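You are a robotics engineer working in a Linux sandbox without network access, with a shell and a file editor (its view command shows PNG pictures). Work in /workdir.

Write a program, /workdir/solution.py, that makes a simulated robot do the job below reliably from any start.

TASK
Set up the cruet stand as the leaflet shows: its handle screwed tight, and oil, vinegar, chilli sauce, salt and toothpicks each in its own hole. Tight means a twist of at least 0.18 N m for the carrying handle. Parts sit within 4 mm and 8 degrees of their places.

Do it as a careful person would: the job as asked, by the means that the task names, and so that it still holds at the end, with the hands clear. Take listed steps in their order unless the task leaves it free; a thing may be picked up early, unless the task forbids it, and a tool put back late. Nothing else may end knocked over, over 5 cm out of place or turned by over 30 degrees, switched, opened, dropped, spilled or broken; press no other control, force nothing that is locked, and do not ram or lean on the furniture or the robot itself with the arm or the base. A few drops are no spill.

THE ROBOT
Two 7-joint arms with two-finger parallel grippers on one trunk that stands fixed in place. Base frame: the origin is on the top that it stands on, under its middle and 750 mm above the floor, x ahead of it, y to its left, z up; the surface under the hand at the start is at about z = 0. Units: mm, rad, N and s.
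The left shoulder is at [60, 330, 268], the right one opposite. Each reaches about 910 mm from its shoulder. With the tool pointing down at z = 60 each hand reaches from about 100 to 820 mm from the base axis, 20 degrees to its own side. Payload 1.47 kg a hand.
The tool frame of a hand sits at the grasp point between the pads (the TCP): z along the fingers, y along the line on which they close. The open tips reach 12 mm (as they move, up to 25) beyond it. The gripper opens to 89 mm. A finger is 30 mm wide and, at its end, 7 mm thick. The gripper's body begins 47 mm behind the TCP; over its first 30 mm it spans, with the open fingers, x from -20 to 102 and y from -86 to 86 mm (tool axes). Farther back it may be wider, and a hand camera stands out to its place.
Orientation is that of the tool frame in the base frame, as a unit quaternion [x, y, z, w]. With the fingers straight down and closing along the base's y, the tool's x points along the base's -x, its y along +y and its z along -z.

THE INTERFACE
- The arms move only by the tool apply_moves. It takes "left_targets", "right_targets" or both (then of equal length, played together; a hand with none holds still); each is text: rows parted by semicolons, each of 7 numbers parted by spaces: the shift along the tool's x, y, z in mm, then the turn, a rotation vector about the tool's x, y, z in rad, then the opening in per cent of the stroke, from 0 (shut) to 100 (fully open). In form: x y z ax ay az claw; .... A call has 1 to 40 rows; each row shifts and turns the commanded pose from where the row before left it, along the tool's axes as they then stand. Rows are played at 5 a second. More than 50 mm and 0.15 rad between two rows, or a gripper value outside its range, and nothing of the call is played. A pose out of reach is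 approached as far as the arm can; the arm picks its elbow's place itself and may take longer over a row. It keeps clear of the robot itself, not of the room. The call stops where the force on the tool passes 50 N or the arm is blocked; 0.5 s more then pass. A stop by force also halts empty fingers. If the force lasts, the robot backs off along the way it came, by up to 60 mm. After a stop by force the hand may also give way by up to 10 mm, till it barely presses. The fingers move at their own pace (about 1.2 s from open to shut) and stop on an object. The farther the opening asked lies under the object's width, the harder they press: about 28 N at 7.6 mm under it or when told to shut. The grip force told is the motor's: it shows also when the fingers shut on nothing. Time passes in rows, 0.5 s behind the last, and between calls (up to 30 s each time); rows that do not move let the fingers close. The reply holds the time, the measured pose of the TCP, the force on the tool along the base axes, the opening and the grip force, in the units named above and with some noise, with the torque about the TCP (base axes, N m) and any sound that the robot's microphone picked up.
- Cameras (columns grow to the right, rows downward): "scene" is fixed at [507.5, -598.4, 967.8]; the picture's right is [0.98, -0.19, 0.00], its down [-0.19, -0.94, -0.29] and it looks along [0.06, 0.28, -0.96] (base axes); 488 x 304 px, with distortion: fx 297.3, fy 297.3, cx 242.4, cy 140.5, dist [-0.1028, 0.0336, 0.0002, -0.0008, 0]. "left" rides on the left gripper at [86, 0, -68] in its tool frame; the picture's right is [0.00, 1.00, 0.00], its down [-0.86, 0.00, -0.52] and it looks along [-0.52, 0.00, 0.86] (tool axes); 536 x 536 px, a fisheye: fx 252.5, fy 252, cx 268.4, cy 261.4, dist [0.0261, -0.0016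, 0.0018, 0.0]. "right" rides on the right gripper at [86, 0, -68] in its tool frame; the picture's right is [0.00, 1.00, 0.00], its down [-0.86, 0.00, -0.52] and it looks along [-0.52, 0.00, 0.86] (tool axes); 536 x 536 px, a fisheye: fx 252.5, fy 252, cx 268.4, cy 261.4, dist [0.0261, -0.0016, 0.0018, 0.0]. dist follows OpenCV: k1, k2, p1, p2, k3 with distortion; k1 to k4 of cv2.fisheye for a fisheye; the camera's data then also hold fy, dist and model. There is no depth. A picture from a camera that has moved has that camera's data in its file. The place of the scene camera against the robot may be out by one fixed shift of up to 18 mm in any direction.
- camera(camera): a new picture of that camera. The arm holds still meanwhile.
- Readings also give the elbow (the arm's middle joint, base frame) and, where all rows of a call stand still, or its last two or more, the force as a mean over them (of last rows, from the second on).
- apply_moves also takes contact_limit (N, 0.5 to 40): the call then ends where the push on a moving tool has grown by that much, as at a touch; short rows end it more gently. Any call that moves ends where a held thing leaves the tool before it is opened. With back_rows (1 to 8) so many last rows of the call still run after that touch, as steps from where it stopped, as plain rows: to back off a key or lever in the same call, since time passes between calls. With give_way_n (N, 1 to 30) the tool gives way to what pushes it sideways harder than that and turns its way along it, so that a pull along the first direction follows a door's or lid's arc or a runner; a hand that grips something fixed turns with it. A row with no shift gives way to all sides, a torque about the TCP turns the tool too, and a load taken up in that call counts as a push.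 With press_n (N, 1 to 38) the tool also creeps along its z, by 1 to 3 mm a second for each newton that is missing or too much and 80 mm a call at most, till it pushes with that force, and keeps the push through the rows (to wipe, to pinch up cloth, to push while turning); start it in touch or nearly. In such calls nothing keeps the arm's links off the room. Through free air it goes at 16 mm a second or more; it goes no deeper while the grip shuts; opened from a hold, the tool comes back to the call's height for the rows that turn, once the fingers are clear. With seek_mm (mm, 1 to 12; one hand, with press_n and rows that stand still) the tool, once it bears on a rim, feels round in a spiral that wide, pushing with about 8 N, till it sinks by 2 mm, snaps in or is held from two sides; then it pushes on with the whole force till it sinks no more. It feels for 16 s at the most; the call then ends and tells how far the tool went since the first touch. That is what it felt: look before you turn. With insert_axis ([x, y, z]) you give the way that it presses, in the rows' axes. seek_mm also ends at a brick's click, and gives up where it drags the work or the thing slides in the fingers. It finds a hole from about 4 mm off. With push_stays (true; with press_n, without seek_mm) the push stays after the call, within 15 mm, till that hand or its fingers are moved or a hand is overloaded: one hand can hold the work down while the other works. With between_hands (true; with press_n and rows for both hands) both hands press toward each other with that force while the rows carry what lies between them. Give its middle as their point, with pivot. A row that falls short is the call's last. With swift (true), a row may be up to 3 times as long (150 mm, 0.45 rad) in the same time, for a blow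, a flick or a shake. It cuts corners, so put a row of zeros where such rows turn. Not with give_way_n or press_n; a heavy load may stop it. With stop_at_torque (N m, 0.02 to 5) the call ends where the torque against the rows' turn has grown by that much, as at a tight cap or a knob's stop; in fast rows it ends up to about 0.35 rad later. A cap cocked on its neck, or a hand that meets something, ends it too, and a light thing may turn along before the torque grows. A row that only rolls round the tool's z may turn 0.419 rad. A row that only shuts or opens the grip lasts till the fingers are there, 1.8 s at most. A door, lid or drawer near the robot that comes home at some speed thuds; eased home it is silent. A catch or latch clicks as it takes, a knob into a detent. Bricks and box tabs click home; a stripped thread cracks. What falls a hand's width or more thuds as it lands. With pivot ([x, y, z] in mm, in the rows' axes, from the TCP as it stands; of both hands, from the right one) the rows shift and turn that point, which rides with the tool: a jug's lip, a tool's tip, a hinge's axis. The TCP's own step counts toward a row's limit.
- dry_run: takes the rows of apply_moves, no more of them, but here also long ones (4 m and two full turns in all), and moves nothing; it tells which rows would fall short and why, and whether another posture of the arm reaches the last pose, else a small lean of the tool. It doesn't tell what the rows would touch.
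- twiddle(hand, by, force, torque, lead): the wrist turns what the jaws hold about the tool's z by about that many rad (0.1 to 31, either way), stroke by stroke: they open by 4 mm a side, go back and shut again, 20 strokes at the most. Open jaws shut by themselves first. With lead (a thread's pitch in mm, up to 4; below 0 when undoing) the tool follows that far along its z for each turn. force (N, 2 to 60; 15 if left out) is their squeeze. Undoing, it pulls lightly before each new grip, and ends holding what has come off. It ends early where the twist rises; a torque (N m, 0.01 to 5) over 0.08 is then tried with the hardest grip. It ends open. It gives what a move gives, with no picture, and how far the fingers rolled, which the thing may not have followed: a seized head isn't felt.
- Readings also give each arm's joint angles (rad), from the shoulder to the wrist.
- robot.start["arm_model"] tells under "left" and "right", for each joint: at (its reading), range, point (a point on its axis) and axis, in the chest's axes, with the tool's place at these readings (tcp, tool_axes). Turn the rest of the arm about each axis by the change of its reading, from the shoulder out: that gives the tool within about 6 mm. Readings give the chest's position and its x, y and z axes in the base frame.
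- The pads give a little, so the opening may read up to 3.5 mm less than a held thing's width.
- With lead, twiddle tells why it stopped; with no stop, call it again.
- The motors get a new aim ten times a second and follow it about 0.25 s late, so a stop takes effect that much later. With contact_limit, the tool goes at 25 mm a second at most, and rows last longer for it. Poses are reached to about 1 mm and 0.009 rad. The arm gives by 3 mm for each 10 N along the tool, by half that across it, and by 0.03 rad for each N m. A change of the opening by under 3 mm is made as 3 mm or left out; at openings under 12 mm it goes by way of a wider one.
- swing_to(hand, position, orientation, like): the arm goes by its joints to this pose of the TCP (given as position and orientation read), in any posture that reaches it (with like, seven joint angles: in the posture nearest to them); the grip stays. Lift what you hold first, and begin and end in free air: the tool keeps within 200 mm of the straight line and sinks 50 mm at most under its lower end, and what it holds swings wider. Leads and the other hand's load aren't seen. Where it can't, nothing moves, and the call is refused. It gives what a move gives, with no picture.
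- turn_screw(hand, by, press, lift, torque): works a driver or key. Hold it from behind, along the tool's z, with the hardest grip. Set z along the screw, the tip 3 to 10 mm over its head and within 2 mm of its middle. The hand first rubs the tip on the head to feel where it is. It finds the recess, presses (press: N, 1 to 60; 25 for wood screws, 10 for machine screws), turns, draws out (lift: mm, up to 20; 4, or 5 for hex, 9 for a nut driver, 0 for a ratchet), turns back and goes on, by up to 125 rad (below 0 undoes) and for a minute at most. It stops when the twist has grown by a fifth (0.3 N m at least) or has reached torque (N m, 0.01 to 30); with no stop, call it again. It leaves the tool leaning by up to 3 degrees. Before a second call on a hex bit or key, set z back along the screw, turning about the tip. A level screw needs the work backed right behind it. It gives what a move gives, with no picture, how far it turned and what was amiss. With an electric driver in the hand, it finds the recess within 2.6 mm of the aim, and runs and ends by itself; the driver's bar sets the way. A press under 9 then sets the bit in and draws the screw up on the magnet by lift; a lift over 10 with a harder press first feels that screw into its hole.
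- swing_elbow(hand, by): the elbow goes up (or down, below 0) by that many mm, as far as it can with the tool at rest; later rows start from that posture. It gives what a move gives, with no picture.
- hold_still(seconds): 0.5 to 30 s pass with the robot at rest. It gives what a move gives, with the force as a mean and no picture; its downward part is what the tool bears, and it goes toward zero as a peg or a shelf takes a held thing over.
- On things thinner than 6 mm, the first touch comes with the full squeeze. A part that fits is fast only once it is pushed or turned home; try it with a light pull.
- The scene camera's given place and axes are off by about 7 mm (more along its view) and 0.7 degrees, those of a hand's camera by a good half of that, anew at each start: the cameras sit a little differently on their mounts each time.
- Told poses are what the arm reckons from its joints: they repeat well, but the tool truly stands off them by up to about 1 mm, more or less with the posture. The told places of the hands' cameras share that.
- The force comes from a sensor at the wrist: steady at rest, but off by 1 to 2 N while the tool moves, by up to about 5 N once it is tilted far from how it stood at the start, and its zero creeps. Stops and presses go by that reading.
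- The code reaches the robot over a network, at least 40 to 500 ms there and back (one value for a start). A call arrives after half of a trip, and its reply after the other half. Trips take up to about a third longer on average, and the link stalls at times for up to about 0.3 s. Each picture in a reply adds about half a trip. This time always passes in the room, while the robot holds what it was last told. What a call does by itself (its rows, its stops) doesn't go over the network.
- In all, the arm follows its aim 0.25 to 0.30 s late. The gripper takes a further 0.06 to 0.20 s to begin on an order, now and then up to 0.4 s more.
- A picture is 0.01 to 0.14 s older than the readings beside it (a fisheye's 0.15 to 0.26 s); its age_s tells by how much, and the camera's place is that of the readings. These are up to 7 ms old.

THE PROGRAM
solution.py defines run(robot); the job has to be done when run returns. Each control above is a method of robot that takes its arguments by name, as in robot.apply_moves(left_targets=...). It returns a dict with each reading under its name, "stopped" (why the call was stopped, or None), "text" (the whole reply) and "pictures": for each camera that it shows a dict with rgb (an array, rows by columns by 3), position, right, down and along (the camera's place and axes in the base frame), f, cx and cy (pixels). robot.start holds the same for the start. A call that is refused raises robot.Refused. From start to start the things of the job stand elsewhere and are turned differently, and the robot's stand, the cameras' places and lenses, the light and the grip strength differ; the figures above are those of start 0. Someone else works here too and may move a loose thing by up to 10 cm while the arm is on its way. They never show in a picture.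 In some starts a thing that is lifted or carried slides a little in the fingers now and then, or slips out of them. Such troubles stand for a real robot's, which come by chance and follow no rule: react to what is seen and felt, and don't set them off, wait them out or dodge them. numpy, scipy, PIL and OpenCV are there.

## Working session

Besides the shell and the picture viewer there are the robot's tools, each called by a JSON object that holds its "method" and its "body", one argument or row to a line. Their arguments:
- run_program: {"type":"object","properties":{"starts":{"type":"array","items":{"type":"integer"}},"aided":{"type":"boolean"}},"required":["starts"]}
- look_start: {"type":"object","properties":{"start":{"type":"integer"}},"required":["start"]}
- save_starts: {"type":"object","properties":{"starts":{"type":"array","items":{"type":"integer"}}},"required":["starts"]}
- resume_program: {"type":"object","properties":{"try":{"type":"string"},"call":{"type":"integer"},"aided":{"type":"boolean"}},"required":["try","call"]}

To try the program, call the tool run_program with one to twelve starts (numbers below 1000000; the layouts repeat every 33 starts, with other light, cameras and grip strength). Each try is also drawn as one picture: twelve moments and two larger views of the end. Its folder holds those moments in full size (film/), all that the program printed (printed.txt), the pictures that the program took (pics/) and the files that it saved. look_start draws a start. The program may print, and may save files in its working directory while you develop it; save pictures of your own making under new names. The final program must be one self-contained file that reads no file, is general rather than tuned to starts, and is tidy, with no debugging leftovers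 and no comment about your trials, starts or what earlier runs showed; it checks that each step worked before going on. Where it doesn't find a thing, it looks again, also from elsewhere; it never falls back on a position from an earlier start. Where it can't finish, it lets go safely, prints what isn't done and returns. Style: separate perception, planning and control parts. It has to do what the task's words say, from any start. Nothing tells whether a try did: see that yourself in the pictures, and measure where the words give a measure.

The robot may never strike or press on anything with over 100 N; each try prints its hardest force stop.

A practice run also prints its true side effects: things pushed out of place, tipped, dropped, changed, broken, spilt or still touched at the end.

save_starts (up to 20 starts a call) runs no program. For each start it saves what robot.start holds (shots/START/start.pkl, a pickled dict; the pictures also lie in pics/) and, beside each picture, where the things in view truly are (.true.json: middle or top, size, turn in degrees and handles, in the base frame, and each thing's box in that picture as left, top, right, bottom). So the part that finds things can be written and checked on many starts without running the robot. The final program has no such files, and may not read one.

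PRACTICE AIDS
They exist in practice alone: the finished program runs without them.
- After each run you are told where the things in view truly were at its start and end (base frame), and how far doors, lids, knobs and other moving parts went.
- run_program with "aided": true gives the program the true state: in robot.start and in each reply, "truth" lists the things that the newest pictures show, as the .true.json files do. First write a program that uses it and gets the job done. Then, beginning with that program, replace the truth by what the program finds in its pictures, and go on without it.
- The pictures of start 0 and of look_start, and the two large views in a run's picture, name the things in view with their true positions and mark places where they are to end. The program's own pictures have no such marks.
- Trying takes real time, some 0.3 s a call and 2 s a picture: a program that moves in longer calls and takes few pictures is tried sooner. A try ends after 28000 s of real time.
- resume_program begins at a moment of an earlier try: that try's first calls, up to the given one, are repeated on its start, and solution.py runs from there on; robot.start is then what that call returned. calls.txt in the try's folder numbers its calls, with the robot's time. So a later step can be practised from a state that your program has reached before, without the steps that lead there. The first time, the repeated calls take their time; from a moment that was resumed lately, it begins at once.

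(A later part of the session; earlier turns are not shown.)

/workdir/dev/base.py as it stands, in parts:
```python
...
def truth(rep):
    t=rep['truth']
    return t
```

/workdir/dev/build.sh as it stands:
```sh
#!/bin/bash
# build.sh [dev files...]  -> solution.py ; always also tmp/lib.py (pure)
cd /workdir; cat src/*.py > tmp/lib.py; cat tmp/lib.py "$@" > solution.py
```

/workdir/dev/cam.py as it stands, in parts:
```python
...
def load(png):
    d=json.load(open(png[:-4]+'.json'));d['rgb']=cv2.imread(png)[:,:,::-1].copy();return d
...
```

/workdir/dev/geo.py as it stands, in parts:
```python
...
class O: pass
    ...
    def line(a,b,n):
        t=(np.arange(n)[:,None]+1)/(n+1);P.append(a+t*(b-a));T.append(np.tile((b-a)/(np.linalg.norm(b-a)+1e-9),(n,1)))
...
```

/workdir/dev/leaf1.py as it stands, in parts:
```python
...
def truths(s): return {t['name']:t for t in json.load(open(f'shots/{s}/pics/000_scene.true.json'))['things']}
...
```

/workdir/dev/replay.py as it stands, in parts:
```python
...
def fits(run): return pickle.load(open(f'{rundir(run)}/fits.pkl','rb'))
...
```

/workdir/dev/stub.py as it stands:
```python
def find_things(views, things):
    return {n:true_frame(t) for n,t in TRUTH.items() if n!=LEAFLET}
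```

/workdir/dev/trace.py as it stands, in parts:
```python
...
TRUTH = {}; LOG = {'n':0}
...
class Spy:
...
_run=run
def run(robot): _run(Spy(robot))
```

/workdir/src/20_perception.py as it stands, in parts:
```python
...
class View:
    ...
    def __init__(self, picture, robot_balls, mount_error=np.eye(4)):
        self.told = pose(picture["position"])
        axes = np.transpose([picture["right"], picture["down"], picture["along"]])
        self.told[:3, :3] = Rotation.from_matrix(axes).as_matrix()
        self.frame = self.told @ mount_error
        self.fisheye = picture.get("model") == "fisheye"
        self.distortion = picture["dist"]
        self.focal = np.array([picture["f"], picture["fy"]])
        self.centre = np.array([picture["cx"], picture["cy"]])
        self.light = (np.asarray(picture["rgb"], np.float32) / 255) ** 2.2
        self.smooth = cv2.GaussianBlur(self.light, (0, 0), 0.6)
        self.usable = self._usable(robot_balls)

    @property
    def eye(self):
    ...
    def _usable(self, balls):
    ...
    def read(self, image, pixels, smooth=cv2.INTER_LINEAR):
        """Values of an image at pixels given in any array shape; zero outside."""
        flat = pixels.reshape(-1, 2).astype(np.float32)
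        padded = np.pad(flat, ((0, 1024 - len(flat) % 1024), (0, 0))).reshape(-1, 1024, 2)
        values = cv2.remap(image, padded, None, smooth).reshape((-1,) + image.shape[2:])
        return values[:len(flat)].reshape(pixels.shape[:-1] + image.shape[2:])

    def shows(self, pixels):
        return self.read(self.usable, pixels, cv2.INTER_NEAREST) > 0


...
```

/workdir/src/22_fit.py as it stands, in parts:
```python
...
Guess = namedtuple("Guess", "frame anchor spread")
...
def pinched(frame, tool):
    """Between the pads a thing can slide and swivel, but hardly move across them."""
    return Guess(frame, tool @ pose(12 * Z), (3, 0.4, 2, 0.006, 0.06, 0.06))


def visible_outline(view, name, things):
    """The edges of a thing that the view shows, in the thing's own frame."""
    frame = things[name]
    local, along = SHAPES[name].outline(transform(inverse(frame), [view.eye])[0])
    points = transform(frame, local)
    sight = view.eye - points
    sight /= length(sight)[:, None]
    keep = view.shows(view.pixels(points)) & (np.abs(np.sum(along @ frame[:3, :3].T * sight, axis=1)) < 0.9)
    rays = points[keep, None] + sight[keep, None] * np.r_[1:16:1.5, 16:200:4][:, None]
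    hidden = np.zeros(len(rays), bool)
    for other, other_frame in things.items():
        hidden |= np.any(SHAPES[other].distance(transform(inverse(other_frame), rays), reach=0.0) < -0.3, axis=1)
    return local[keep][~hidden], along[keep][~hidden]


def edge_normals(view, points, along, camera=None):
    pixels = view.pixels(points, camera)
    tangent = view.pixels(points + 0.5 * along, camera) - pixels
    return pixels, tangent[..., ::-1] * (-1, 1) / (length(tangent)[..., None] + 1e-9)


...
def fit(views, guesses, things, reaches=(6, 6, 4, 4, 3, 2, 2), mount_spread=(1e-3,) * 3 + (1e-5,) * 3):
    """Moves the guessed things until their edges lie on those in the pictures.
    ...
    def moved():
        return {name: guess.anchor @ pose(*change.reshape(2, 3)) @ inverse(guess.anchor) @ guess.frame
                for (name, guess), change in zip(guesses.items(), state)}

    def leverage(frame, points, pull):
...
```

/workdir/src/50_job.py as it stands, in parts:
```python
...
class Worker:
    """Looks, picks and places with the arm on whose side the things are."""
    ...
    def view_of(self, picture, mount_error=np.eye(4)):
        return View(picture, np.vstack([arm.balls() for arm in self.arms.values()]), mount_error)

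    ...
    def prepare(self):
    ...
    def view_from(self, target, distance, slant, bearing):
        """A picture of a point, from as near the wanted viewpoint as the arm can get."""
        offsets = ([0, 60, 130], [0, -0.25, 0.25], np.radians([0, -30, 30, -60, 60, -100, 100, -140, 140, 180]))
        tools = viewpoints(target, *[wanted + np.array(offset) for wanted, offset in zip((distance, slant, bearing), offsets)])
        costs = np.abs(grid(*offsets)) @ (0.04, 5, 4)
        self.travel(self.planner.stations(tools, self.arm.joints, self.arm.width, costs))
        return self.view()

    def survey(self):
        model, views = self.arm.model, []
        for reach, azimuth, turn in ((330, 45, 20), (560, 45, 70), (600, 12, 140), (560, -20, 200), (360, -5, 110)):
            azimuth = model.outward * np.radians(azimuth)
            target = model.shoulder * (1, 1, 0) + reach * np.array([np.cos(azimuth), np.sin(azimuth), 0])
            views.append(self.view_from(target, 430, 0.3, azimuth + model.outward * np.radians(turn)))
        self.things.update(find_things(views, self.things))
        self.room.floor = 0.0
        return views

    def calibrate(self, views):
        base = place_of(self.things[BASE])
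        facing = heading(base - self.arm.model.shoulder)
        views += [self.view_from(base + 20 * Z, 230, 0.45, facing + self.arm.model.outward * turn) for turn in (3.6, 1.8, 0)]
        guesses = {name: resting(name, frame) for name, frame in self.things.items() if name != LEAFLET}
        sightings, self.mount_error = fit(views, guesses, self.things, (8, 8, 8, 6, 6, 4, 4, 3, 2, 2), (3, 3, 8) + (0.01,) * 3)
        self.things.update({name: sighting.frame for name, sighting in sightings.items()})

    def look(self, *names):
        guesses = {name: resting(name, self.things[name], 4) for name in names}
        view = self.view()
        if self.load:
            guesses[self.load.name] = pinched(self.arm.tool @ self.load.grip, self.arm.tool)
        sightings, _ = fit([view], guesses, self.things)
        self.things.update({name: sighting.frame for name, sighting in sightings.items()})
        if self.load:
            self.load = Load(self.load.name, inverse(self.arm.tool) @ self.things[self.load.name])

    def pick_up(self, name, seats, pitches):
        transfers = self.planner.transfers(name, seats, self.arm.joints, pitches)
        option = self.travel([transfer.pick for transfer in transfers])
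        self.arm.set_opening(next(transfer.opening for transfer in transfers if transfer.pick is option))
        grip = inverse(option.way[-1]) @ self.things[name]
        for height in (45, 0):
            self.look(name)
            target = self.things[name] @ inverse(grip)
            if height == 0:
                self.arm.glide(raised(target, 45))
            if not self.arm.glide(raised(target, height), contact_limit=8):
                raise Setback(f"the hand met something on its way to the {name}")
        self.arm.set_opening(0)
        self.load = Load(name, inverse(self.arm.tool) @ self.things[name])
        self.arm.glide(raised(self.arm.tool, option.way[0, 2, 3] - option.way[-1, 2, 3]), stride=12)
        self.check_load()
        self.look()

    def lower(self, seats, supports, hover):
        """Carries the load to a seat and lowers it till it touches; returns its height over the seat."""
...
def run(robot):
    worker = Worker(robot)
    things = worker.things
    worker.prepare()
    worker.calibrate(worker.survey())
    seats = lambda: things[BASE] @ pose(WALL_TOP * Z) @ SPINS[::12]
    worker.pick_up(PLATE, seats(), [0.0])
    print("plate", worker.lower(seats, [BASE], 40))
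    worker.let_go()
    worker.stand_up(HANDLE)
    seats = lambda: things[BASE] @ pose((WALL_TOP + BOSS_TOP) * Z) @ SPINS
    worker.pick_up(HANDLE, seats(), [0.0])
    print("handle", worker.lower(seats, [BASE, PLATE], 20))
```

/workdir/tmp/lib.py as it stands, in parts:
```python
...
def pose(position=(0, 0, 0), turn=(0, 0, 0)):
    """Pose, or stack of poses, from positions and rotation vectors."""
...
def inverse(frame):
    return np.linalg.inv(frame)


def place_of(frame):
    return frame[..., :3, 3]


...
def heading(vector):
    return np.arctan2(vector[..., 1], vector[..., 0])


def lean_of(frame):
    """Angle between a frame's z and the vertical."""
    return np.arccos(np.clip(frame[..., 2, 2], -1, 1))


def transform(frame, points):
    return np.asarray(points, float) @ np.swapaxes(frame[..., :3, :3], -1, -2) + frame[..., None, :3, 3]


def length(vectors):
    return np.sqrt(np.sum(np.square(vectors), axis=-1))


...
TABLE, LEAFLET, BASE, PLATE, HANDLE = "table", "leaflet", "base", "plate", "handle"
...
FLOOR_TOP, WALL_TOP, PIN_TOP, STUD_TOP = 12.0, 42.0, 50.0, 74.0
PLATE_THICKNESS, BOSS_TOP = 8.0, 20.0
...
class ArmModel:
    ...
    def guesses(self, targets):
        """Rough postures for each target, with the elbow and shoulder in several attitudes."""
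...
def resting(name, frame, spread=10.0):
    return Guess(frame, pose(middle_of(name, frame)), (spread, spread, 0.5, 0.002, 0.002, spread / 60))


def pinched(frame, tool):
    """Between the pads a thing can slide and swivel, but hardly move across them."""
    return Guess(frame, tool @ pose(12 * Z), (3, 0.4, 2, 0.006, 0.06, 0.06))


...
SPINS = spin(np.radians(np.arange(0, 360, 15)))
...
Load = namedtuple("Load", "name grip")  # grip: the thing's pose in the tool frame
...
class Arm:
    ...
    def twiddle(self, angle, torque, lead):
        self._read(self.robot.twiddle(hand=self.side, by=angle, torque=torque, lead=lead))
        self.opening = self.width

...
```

View /workdir/tmp/m.png

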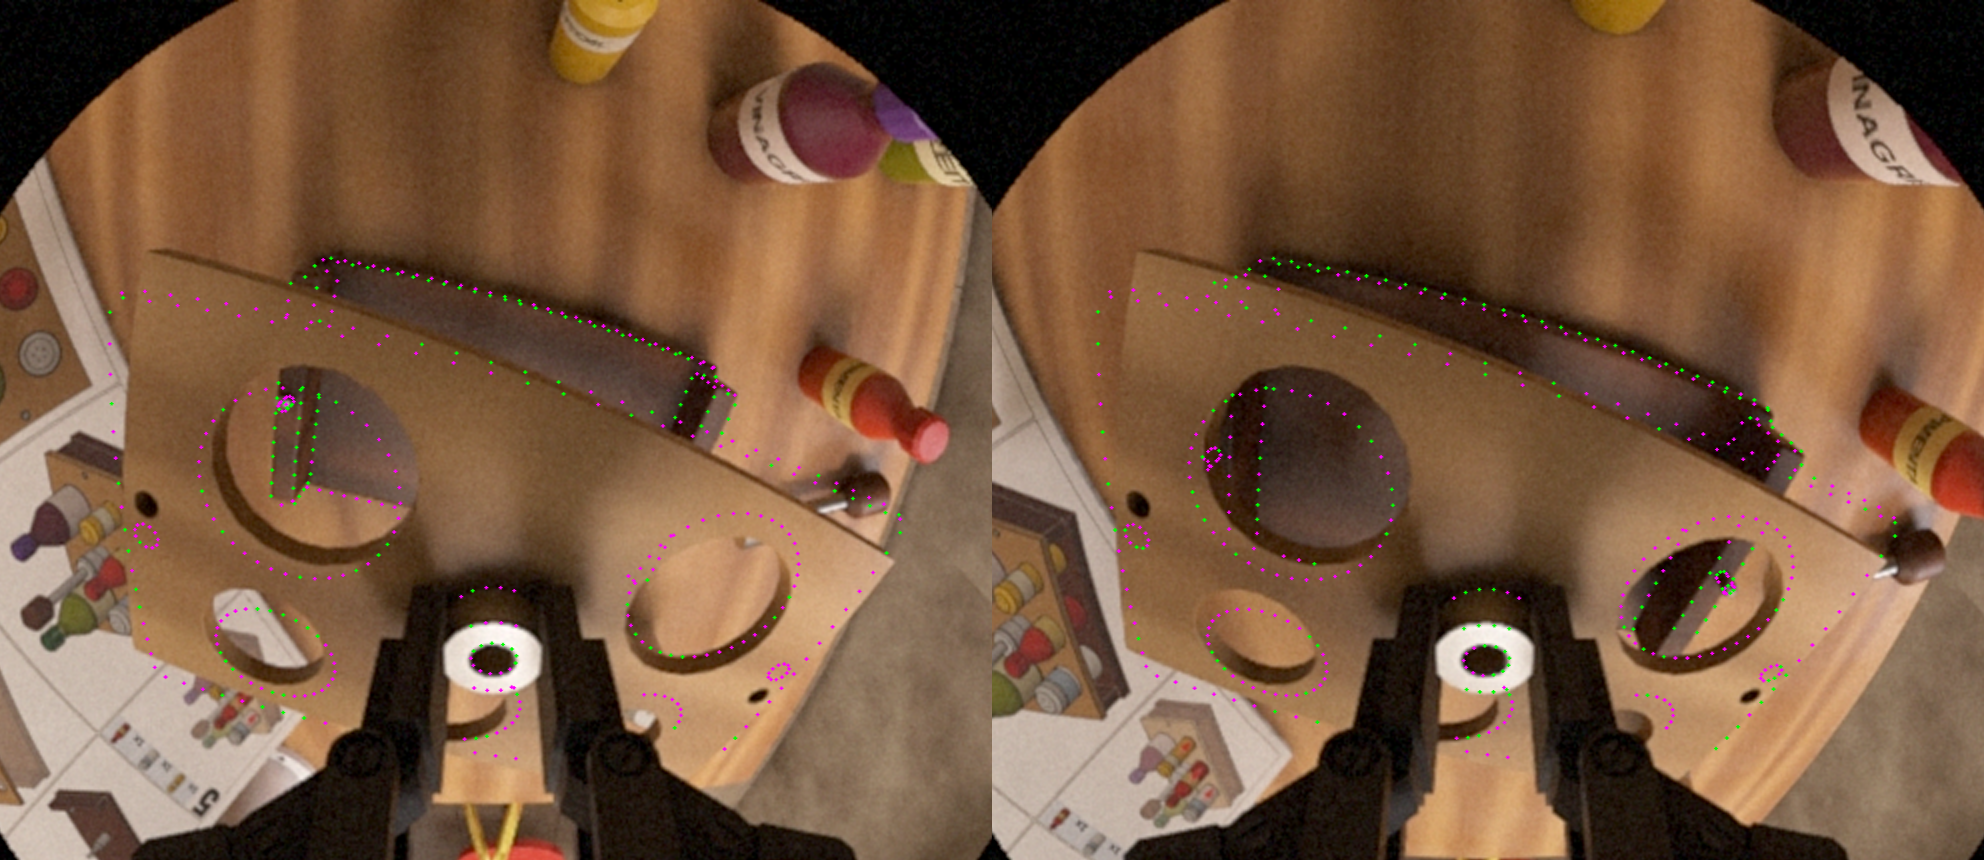

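```bash
cd /workdir; python3 - <<'E'
s=open('src/20_perception.py').read()
s=s.replace('''    def shows(self, pixels):''','''    def edge_map(self, tolerance):
        """Sharp edges as (cos, sin) of twice their normal's angle, spread over a tolerance in pixels."""
        if tolerance not in self._edge_maps:
            shade = np.log(self.smooth + 0.01)
            across, down = (cv2.Sobel(shade, -1, *order, scale=1 / 8) for order in ((1, 0), (0, 1)))
            doubled = np.dstack([np.sum(across ** 2 - down ** 2, axis=2), np.sum(2 * across * down, axis=2)])
            doubled *= (self.usable / (length(doubled) + 0.015))[..., None]
            self._edge_maps[tolerance] = cv2.GaussianBlur(doubled, (0, 0), tolerance)
        return self._edge_maps[tolerance]

    def shows(self, pixels):''').replace("        self.usable = self._usable(robot_balls)\n","        self.usable = self._usable(robot_balls)\n        self._edge_maps = {}\n")
open('src/20_perception.py','w').write(s)
s=open('src/22_fit.py').read()
s=s.replace('''        return {name: guess.anchor @ pose(*change.reshape(2, 3)) @ inverse(guess.anchor) @ guess.frame
                for (name, guess), change in zip(guesses.items(), state)}
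''','''        return {name: varied(guess, change) for (name, guess), change in zip(guesses.items(), state)}
''').replace('''def visible_outline''','''def varied(guess, change):
    return guess.anchor @ pose(change[..., :3], change[..., 3:]) @ inverse(guess.anchor) @ guess.frame


def visible_outline''')
s+='''

def hunt(views, name, guess, things):
    """The pose whose outline matches best, in a wide range round a guess."""
    random = np.random.default_rng(0)
    spread = 2.5 * np.array(guess.spread)
    changes = random.uniform(-1.5, 1.5, (1500, 6)) * spread
    outlines = [[part[::len(part) // 90 + 1] for part in visible_outline(view, name, things | {name: guess.frame})]
                for view in views]
    for stage, tolerance in enumerate((4, 4, 2.5, 2.5, 1.5, 1.5)):
        frames, score = varied(guess, changes), 0
        for view, (local, along) in zip(views, outlines):
            pixels, normals = edge_normals(view, transform(frames, local), along @ np.swapaxes(frames[:, :3, :3], 1, 2))
            doubled = np.stack([normals[..., 0] ** 2 - normals[..., 1] ** 2, 2 * np.prod(normals, axis=-1)], axis=-1)
            score = score + np.sum(view.read(view.edge_map(tolerance), pixels) * doubled, axis=(1, 2))
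        best = changes[np.argsort(-score)[:15]]
        changes = np.vstack([best, np.repeat(best, 25, axis=0) + random.normal(size=(375, 6)) * spread * 0.25 * 0.6 ** stage])
    return varied(guess, best[0])


def track(views, name, guess, things):
    """Sighting of a thing near a guess, with a wider search if it isn't right there."""
    sighting = fit(views, {name: guess}, things)[0][name]
    if sighting.support < 0.65 and sighting.points >= 25:
        found = guess._replace(frame=hunt(views, name, guess, things))
        other = fit(views, {name: found}, things, (4, 4, 3, 2, 2))[0][name]
        if other.support * other.points > 1.15 * sighting.support * sighting.points:
            return other
    return sighting
'''
s=s.replace("(3, 0.4, 2, 0.006, 0.06, 0.06)","(3, 0.4, 3, 0.006, 0.07, 0.08)")
open('src/22_fit.py','w').write(s)
E
dev/build.sh; cat > tmp/a.py <<'E'
import sys;sys.path.insert(0,'dev')
from replay import *
import time
F=fits(12)
for i in (3,4,5,8,9,10,13,14,15):
    f=F[i];v=view(12,f['views'][0]);th=dict(f['things'])
    for n,g in list(f['guesses'].items())[::-1]:
        t=time.time();s=track([v],n,Guess(*g),th);th[n]=s.frame
        print(i,n,place_of(s.frame),np.degrees([heading(s.frame[:3,0]),lean_of(s.frame)]),round(s.support,2),s.points,'old',round(f['res'][n][1],2),v.truth[n]['centre'],v.truth[n]['yaw'],round(time.time()-t,2))
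E
python3 tmp/a.py
```

```text
3 plate [ 266.91 -414.09  145.39] [-136.77    0.1 ] 0.91 244.0 old 0.29 [267.0, -413.0, 155.0] -137.0 0.41
4 plate [ 482.3  -249.61  145.61] [-68.19   1.19] 0.91 273.0 old 0.25 [483.0, -249.0, 155.0] -68.0 0.37
4 base [ 482.14 -249.95   -0.18] [-60.95   0.06] 0.57 151.0 old 0.5 [484.0, -249.0, 37.0] -61.0 0.25
5 plate [ 481.46 -250.01   81.72] [-67.29   1.32] 0.92 274.0 old 0.3 [482.0, -250.0, 92.0] -67.0 0.26
5 base [ 483.12 -248.84   -0.05] [-60.8    0.06] 0.6 144.0 old 0.51 [484.0, -249.0, 37.0] -61.0 0.22
8 handle [ 538.93 -393.19  161.54] [-31.46  89.66] 0.74 73.0 old 0.74 [585.0, -421.0, 162.0] -124.0 0.02
9 handle [ 540.61 -424.16   93.41] [89.8   0.85] 0.88 76.0 old 0.88 [542.0, -424.0, 149.0] -89.0 0.02
10 handle [ 541.25 -423.84   12.12] [89.74  0.26] 0.83 75.0 old 0.83 [542.0, -424.0, 68.0] -89.0 0.02
13 handle [ 541.67 -423.58   73.89] [0.16 0.41] 0.83 109.0 old 0.83 [542.0, -424.0, 129.0] -88.0 0.02
14 handle [ 482.74 -248.44  156.74] [14.36  0.42] 0.78 109.0 old 0.78 [483.0, -249.0, 211.0] -74.0 0.02
14 plate [ 482.23 -249.68   52.08] [-66.74   0.26] 0.93 331.0 old 0.93 [482.0, -250.0, 62.0] -67.0 0.06
14 base [ 481.6  -250.24    0.  ] [-60.31   0.07] 0.59 66.0 old 0.4 [482.0, -249.0, 37.0] -61.0 0.3
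15 handle [ 482.19 -251.64   82.39] [12.99  0.28] 0.76 109.0 old 0.76 [483.0, -252.0, 137.0] -76.0 0.02
15 plate [ 482.09 -249.7    51.84] [-66.73   0.24] 0.95 302.0 old 0.95 [482.0, -250.0, 62.0] -67.0 0.05
15 base [ 484.02 -262.8    -0.5 ] [-66.63   0.45] 0.62 65.0 old 0.45 [482.0, -249.0, 37.0] -61.0 0.35
```

```bash
cd /workdir; python3 - <<'E'
s=open('src/50_job.py').read()
a=s.index("    def look(self");b=s.index("    def pick_up")
s=s[:a]+'''    def look(self, *names):
        view = self.view()
        if self.load:
            name = self.load.name
            self.things[name] = track([view], name, pinched(self.arm.tool @ self.load.grip, self.arm.tool), self.things).frame
            self.load = Load(name, inverse(self.arm.tool) @ self.things[name])
        for name in names:
            self.things[name] = track([view], name, resting(name, self.things[name], 4), self.things).frame

'''+s[b:]
s=s.replace("worker.lower(seats, [BASE], 40)","worker.lower(seats, [], 40)").replace("worker.lower(seats, [BASE, PLATE], 20))","""worker.lower(seats, [PLATE], 20))
    arm = worker.arm
    for i in range(6):
        arm.twiddle(6.28, 0.06, 1.5)
        print(arm.text)
        worker.load = None
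        worker.view()
        print({n: (TRUTH[n]['centre'], TRUTH[n]['yaw']) for n in (BASE, PLATE, HANDLE)})""").replace("seats = lambda: things[BASE] @ pose((WALL_TOP + BOSS_TOP) * Z) @ SPINS","seats = lambda: things[PLATE] @ pose(BOSS_TOP * Z) @ SPINS")
open('src/50_job.py','w').write(s)
E
dev/build.sh dev/trace.py dev/stub.py
```

```text
(no output)
```

{"method": "run_program", "body": {
  "starts": [38],
  "aided": true
}}

```text
start 38: the program crashed; ended at 114 s after 70 calls; force stops 0; side effects: none; picture: runs/013_start38/film.png
truly, at the start (base frame, mm): cruet base middle [484.0, -249.0, 37.0], turned -61.0 degrees; cruet plate middle [267.0, -414.0, 10.0], turned -129.0 degrees; olive oil cruet middle [755.0, -282.0, 63.0], turned -174.0 degrees; vinegar cruet middle [672.0, -232.0, 63.0], turned 174.0 degrees; chilli sauce cruet middle [633.0, -356.0, 48.0], turned 122.0 degrees; salt shaker middle [436.0, -429.0, 35.0], turned -118.0 degrees; toothpick holder middle [637.0, -153.0, 38.0], turned 157.0 degrees; carrying handle middle [586.0, -421.0, 14.0], turned -31.0 degrees; leaflet middle [256.0, -76.0, 133.0], turned 61.0 degrees
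truly, at the end (base frame, mm): cruet base middle [484.0, -249.0, 37.0], turned -61.0 degrees; cruet plate middle [484.0, -249.0, 52.0], turned -61.0 degrees; olive oil cruet middle [755.0, -282.0, 63.0], turned -174.0 degrees; vinegar cruet middle [672.0, -232.0, 63.0], turned 174.0 degrees; chilli sauce cruet middle [633.0, -356.0, 48.0], turned 122.0 degrees; salt shaker middle [436.0, -429.0, 35.0], turned -118.0 degrees; toothpick holder middle [637.0, -153.0, 38.0], turned 157.0 degrees; carrying handle middle [524.0, -478.0, 14.0], turned -142.0 degrees
': 8} p [483.0, -250.0, 116.8] w 22.1 F [-0.2, -0.4, -0.9] Tz -0.01  
  #55 86s apply {'contact_limit': 4} p [483.2, -249.4, 76.2] w 22.1 F [0.0, -0.3, 0.7] Tz 0.05 STOP stopped in row 18 (right hand): touch; the commanded pose now lies on  
plate -0.13523623244375216
  #56 88s apply  p [483.2, -249.4, 76.1] w 33.7 F [0.1, -0.1, 0.1] Tz -0.01  
  #57 92s apply {'contact_limit': 8} p [484.2, -249.8, 179.6] w 33.7 F [0.0, -0.1, -0.3] Tz -0.01  
 transfers 1.0s [(6.7, 20, 57), (6.7, 20, 57)]
 route 0.0s 1
  #58 95s swing  p [585.2, -344.2, 226.6] w 33.7 F [0.4, 0.2, -0.1] Tz 0.0 dq 0.01 q [ 2.  -0.7 -1.8  1.7 -0.5  1.4  0.2]  
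  #59 96s swing  p [620.9, -442.9, 179.5] w 33.7 F [-0.3, 0.0, -0.5] Tz -0.01 dq 0.00 q [ 2.4 -0.9 -2.2  1.1 -0.5  1.7  0.6]  
  #61 98s apply  p [620.9, -442.9, 179.4] w 57.5 F [-0.6, 0.1, -0.3] Tz -0.02  
 fit7 handle: [ 539.3 -393.5   13.5] yaw -31.3 lean 90.0 moved [-0.1 -0.1 -0.1] sup 0.65/141 err [ 0.3 -1.  -0.5] truetilt 90
  #64 104s apply {'contact_limit': 8} p [621.6, -443.0, 76.8] w 57.5 F [-0.3, 0.3, -0.6] Tz 0.0  
 fit8 handle: [ 538.2 -393.1   13.6] yaw -30.8 lean 90.0 moved [-0.9  0.8  0. ] sup 0.30/133 err [61.4 56.7 -0.4] truetilt 90
 fit9 handle: [ 524.  -417.8   12.9] yaw -9.0 lean 89.7 moved [0.1 0.2 0.1] sup 0.28/134 err [54.3 51.6 -0.8] truetilt 90
  #67 107s apply  p [620.2, -442.3, 76.1] w 57.5 F [-0.3, 0.2, -0.4] Tz -0.01  
  #68 109s apply {'contact_limit': 8} p [620.2, -441.9, 31.6] w 57.5 F [-0.5, 0.0, -0.4] Tz -0.02  
  #69 111s apply  p [620.2, -441.8, 31.5] w 0.0 F [-0.3, 0.2, -0.6] Tz -0.02  
  #70 114s apply  p [620.2, -441.1, 180.1] w 0.0 F [-0.7, -0.1, -0.6] Tz -0.03  
Traceback (most recent call last):
  File "solution.py", line 1153, in run
    def run(robot): _run(Spy(robot))
                    ~~~~^^^^^^^^^^^^
  File "solution.py", line 1085, in run
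    worker.stand_up(HANDLE)
    ~~~~~~~~~~~~~~~^^^^^^^^
  File "solution.py", line 1070, in stand_up
    self.pick_up(name, seats, LYING_PITCHES)
    ~~~~~~~~~~~~^^^^^^^^^^^^^^^^^^^^^^^^^^^^
  File "solution.py", line 1049, in pick_up
    self.check_load()
    ~~~~~~~~~~~~~~~^^
  File "solution.py", line 986, in check_load
    raise Setback(f"the {name} slipped out of the fingers")
<run_path>.Setback: the handle slipped out of the fingers
```

```bash
cd /workdir; grep -B8 -A1 '^plate' runs/013_start38/printed.txt | cut -c1-170;  grep -B5 -A100 '^handle' runs/013_start38/printed.txt | grep -v '^left\|^right\|^chest\|^clock' | cut -c1-400
```

```text
 route 0.0s 1
  #46 73s swing  p [360.7, -329.4, 171.5] w 22.1 F [-0.3, -0.1, -1.5] Tz -0.02 dq 0.07 q [ 1.3 -1.1 -1.1  2.5 -0.8  1.5  0.4]  
  #47 75s swing  p [483.2, -250.0, 180.4] w 22.1 F [-0.2, 0.1, -1.3] Tz -0.02 dq 0.04 q [ 1.7 -0.5 -1.4  2.2 -0.6  1.1 -0.3]  
 fit5 plate: [ 482.9 -248.8  145.6] yaw -60.7 lean 0.4 moved [-0.9 -0.   0.2] sup 0.89/274 err [-0.1 -0.9 -0.4] truetilt 0
  #51 80s apply {'contact_limit': 8} p [483.3, -250.4, 116.6] w 22.1 F [0.1, 0.0, -1.4] Tz -0.01  
 fit6 plate: [ 483.6 -249.9   81.8] yaw -61.2 lean 0.3 moved [ 0.3  0.3 -0.1] sup 0.93/275 err [-0.4  0.1 -0.2] truetilt 0
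  #54 82s apply {'contact_limit': 8} p [483.0, -250.0, 116.8] w 22.1 F [-0.2, -0.4, -0.9] Tz -0.01  
  #55 86s apply {'contact_limit': 4} p [483.2, -249.4, 76.2] w 22.1 F [0.0, -0.3, 0.7] Tz 0.05 STOP stopped in row 18 (right hand): touch; the commanded pose now lies on 
plate -0.13523623244375216
  #56 88s apply  p [483.2, -249.4, 76.1] w 33.7 F [0.1, -0.1, 0.1] Tz -0.01  
```

```bash
cd /workdir; python3 - <<'E'
s=open('dev/trace.py').read()
s=s.replace("def run(robot): _run(Spy(robot))","""def run(robot):
    import sys, traceback
    out=sys.stdout;sys.stdout=open('log.txt','w',buffering=1)
    try: _run(Spy(robot))
    except BaseException: traceback.print_exc(file=sys.stdout);print(traceback.format_exc()[-300:],file=out);raise SystemExit
    finally:
        sys.stdout=out;print(''.join(l for l in open('log.txt') if l[0]!=' ')[-500:])""")
open('dev/trace.py','w').write(s)
E
cat > tmp/a.py <<'E'
import sys;sys.path.insert(0,'dev')
from replay import *
ims=[view(13,n).rgb[:440,:,::-1] for n in range(3,11)]
cv2.imwrite('tmp/m.png',cv2.resize(np.vstack([np.hstack(ims[:4]),np.hstack(ims[4:])]),None,fx=.8,fy=.8,interpolation=cv2.INTER_AREA))
E
python3 tmp/a.py
```

```text
(no output)
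```

View /workdir/tmp/m.png

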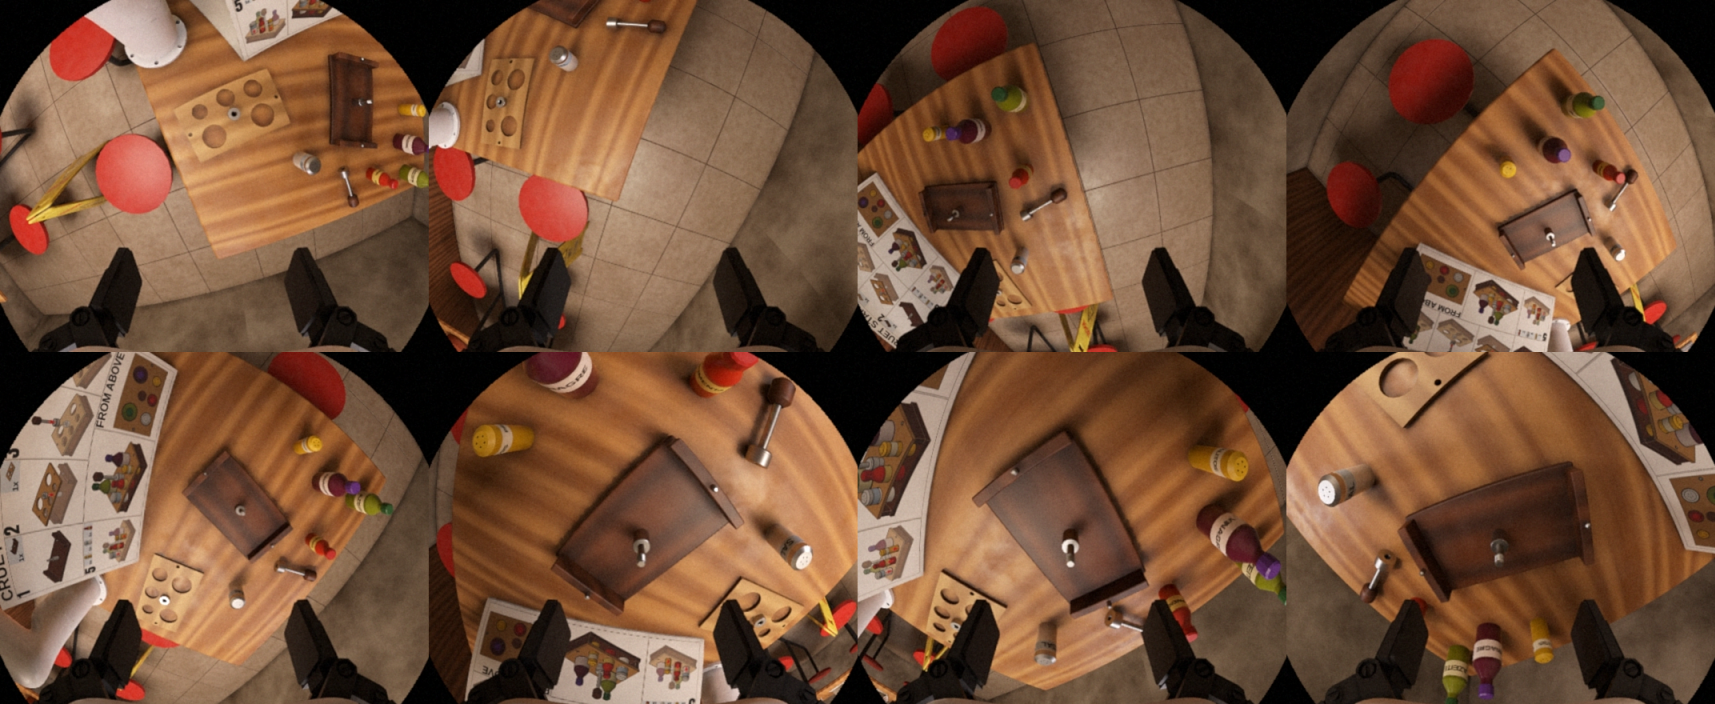

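```bash
cd /workdir; cat > tmp/a.py <<'E'
import sys;sys.path.insert(0,'dev')
from leaf1 import *
im=np.full((500,1100,3),255,np.uint8)
for s in range(33):
    T=truths(s);l=T.pop('leaflet');sg=np.sign(T['cruet base']['centre'][1]);a=np.radians(l['yaw']);u=np.array([np.cos(a),np.sin(a)]);n=np.array([np.sin(a),-np.cos(a)])
    for k,t in T.items():
        c=np.array(t['centre'][:2]);col=(0,0,255) if 'base' in k else (0,160,0) if 'plate' in k else (90,90,90)
        cv2.circle(im,(int(c[0]/2+20),int(450-sg*c[1]/2)),2,col,-1)
        d=c-l['centre'][:2];cv2.circle(im,(int(820+sg*d@u/2),int(450-d@n/2)),2,col,-1)
    e=[np.array(l['centre'][:2])+96*n+k*210*u for k in(-1,1)];cv2.line(im,*[(int(c[0]/2+20),int(450-sg*c[1]/2)) for c in e],(255,150,0))
cv2.circle(im,(50,285),25,0);cv2.line(im,(715,402),(925,402),(255,150,0))
for x in range(0,900,100): cv2.putText(im,str(x),(x//2+10,490),0,.35,0);cv2.putText(im,str(x),(0,453-x//2),0,.35,0);cv2.putText(im,str(x),(550,453-x//2),0,.35,0);cv2.putText(im,str(x-400),(610+x//2,490),0,.35,0)
cv2.imwrite('tmp/m.png',im)
E
python3 tmp/a.py
```

```text
(no output)
```

View /workdir/tmp/m.png

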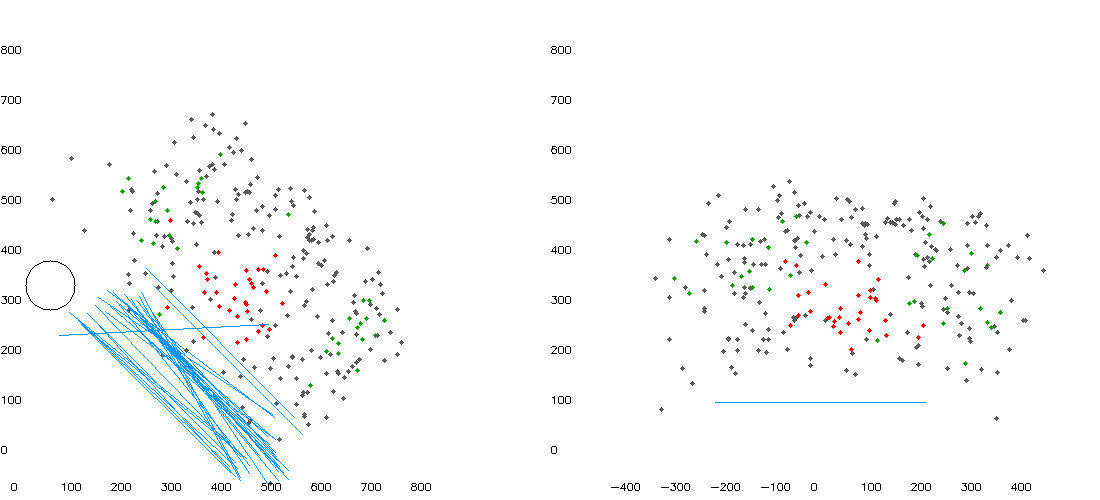

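```bash
cd /workdir; python3 - <<'E'
s=open('src/50_job.py').read()
a=s.index("        model, views = self.arm.model, []");b=s.index("        self.things.update(find_things")
s=s[:a]+'''        model, leaflet, views = self.arm.model, self.things[LEAFLET], []
        front = pose(place_of(leaflet) * (1, 1, 0), heading(leaflet[:3, 0]) * Z)
        for along, ahead, turn in ((260, 230, 0.3), (0, 300, 1.2), (-240, 220, 2.0), (-150, 280, 3.6), (220, 280, 3.0)):
            target = transform(front, [(model.outward * along, -ahead, 0)])[0]
            views.append(self.view_from(target, 430, 0.3, heading(target - model.shoulder) + model.outward * turn))
'''+s[b:]
open('src/50_job.py','w').write(s)
E
cat > dev/only_survey.py <<'E'
def _run(robot):
    w=Worker(robot);w.prepare();w.calibrate(w.survey())
    w.view_of(robot.camera(camera='scene')['pictures']['scene'])
E
dev/build.sh dev/trace.py dev/stub.py dev/only_survey.py
```

```text
(no output)
```

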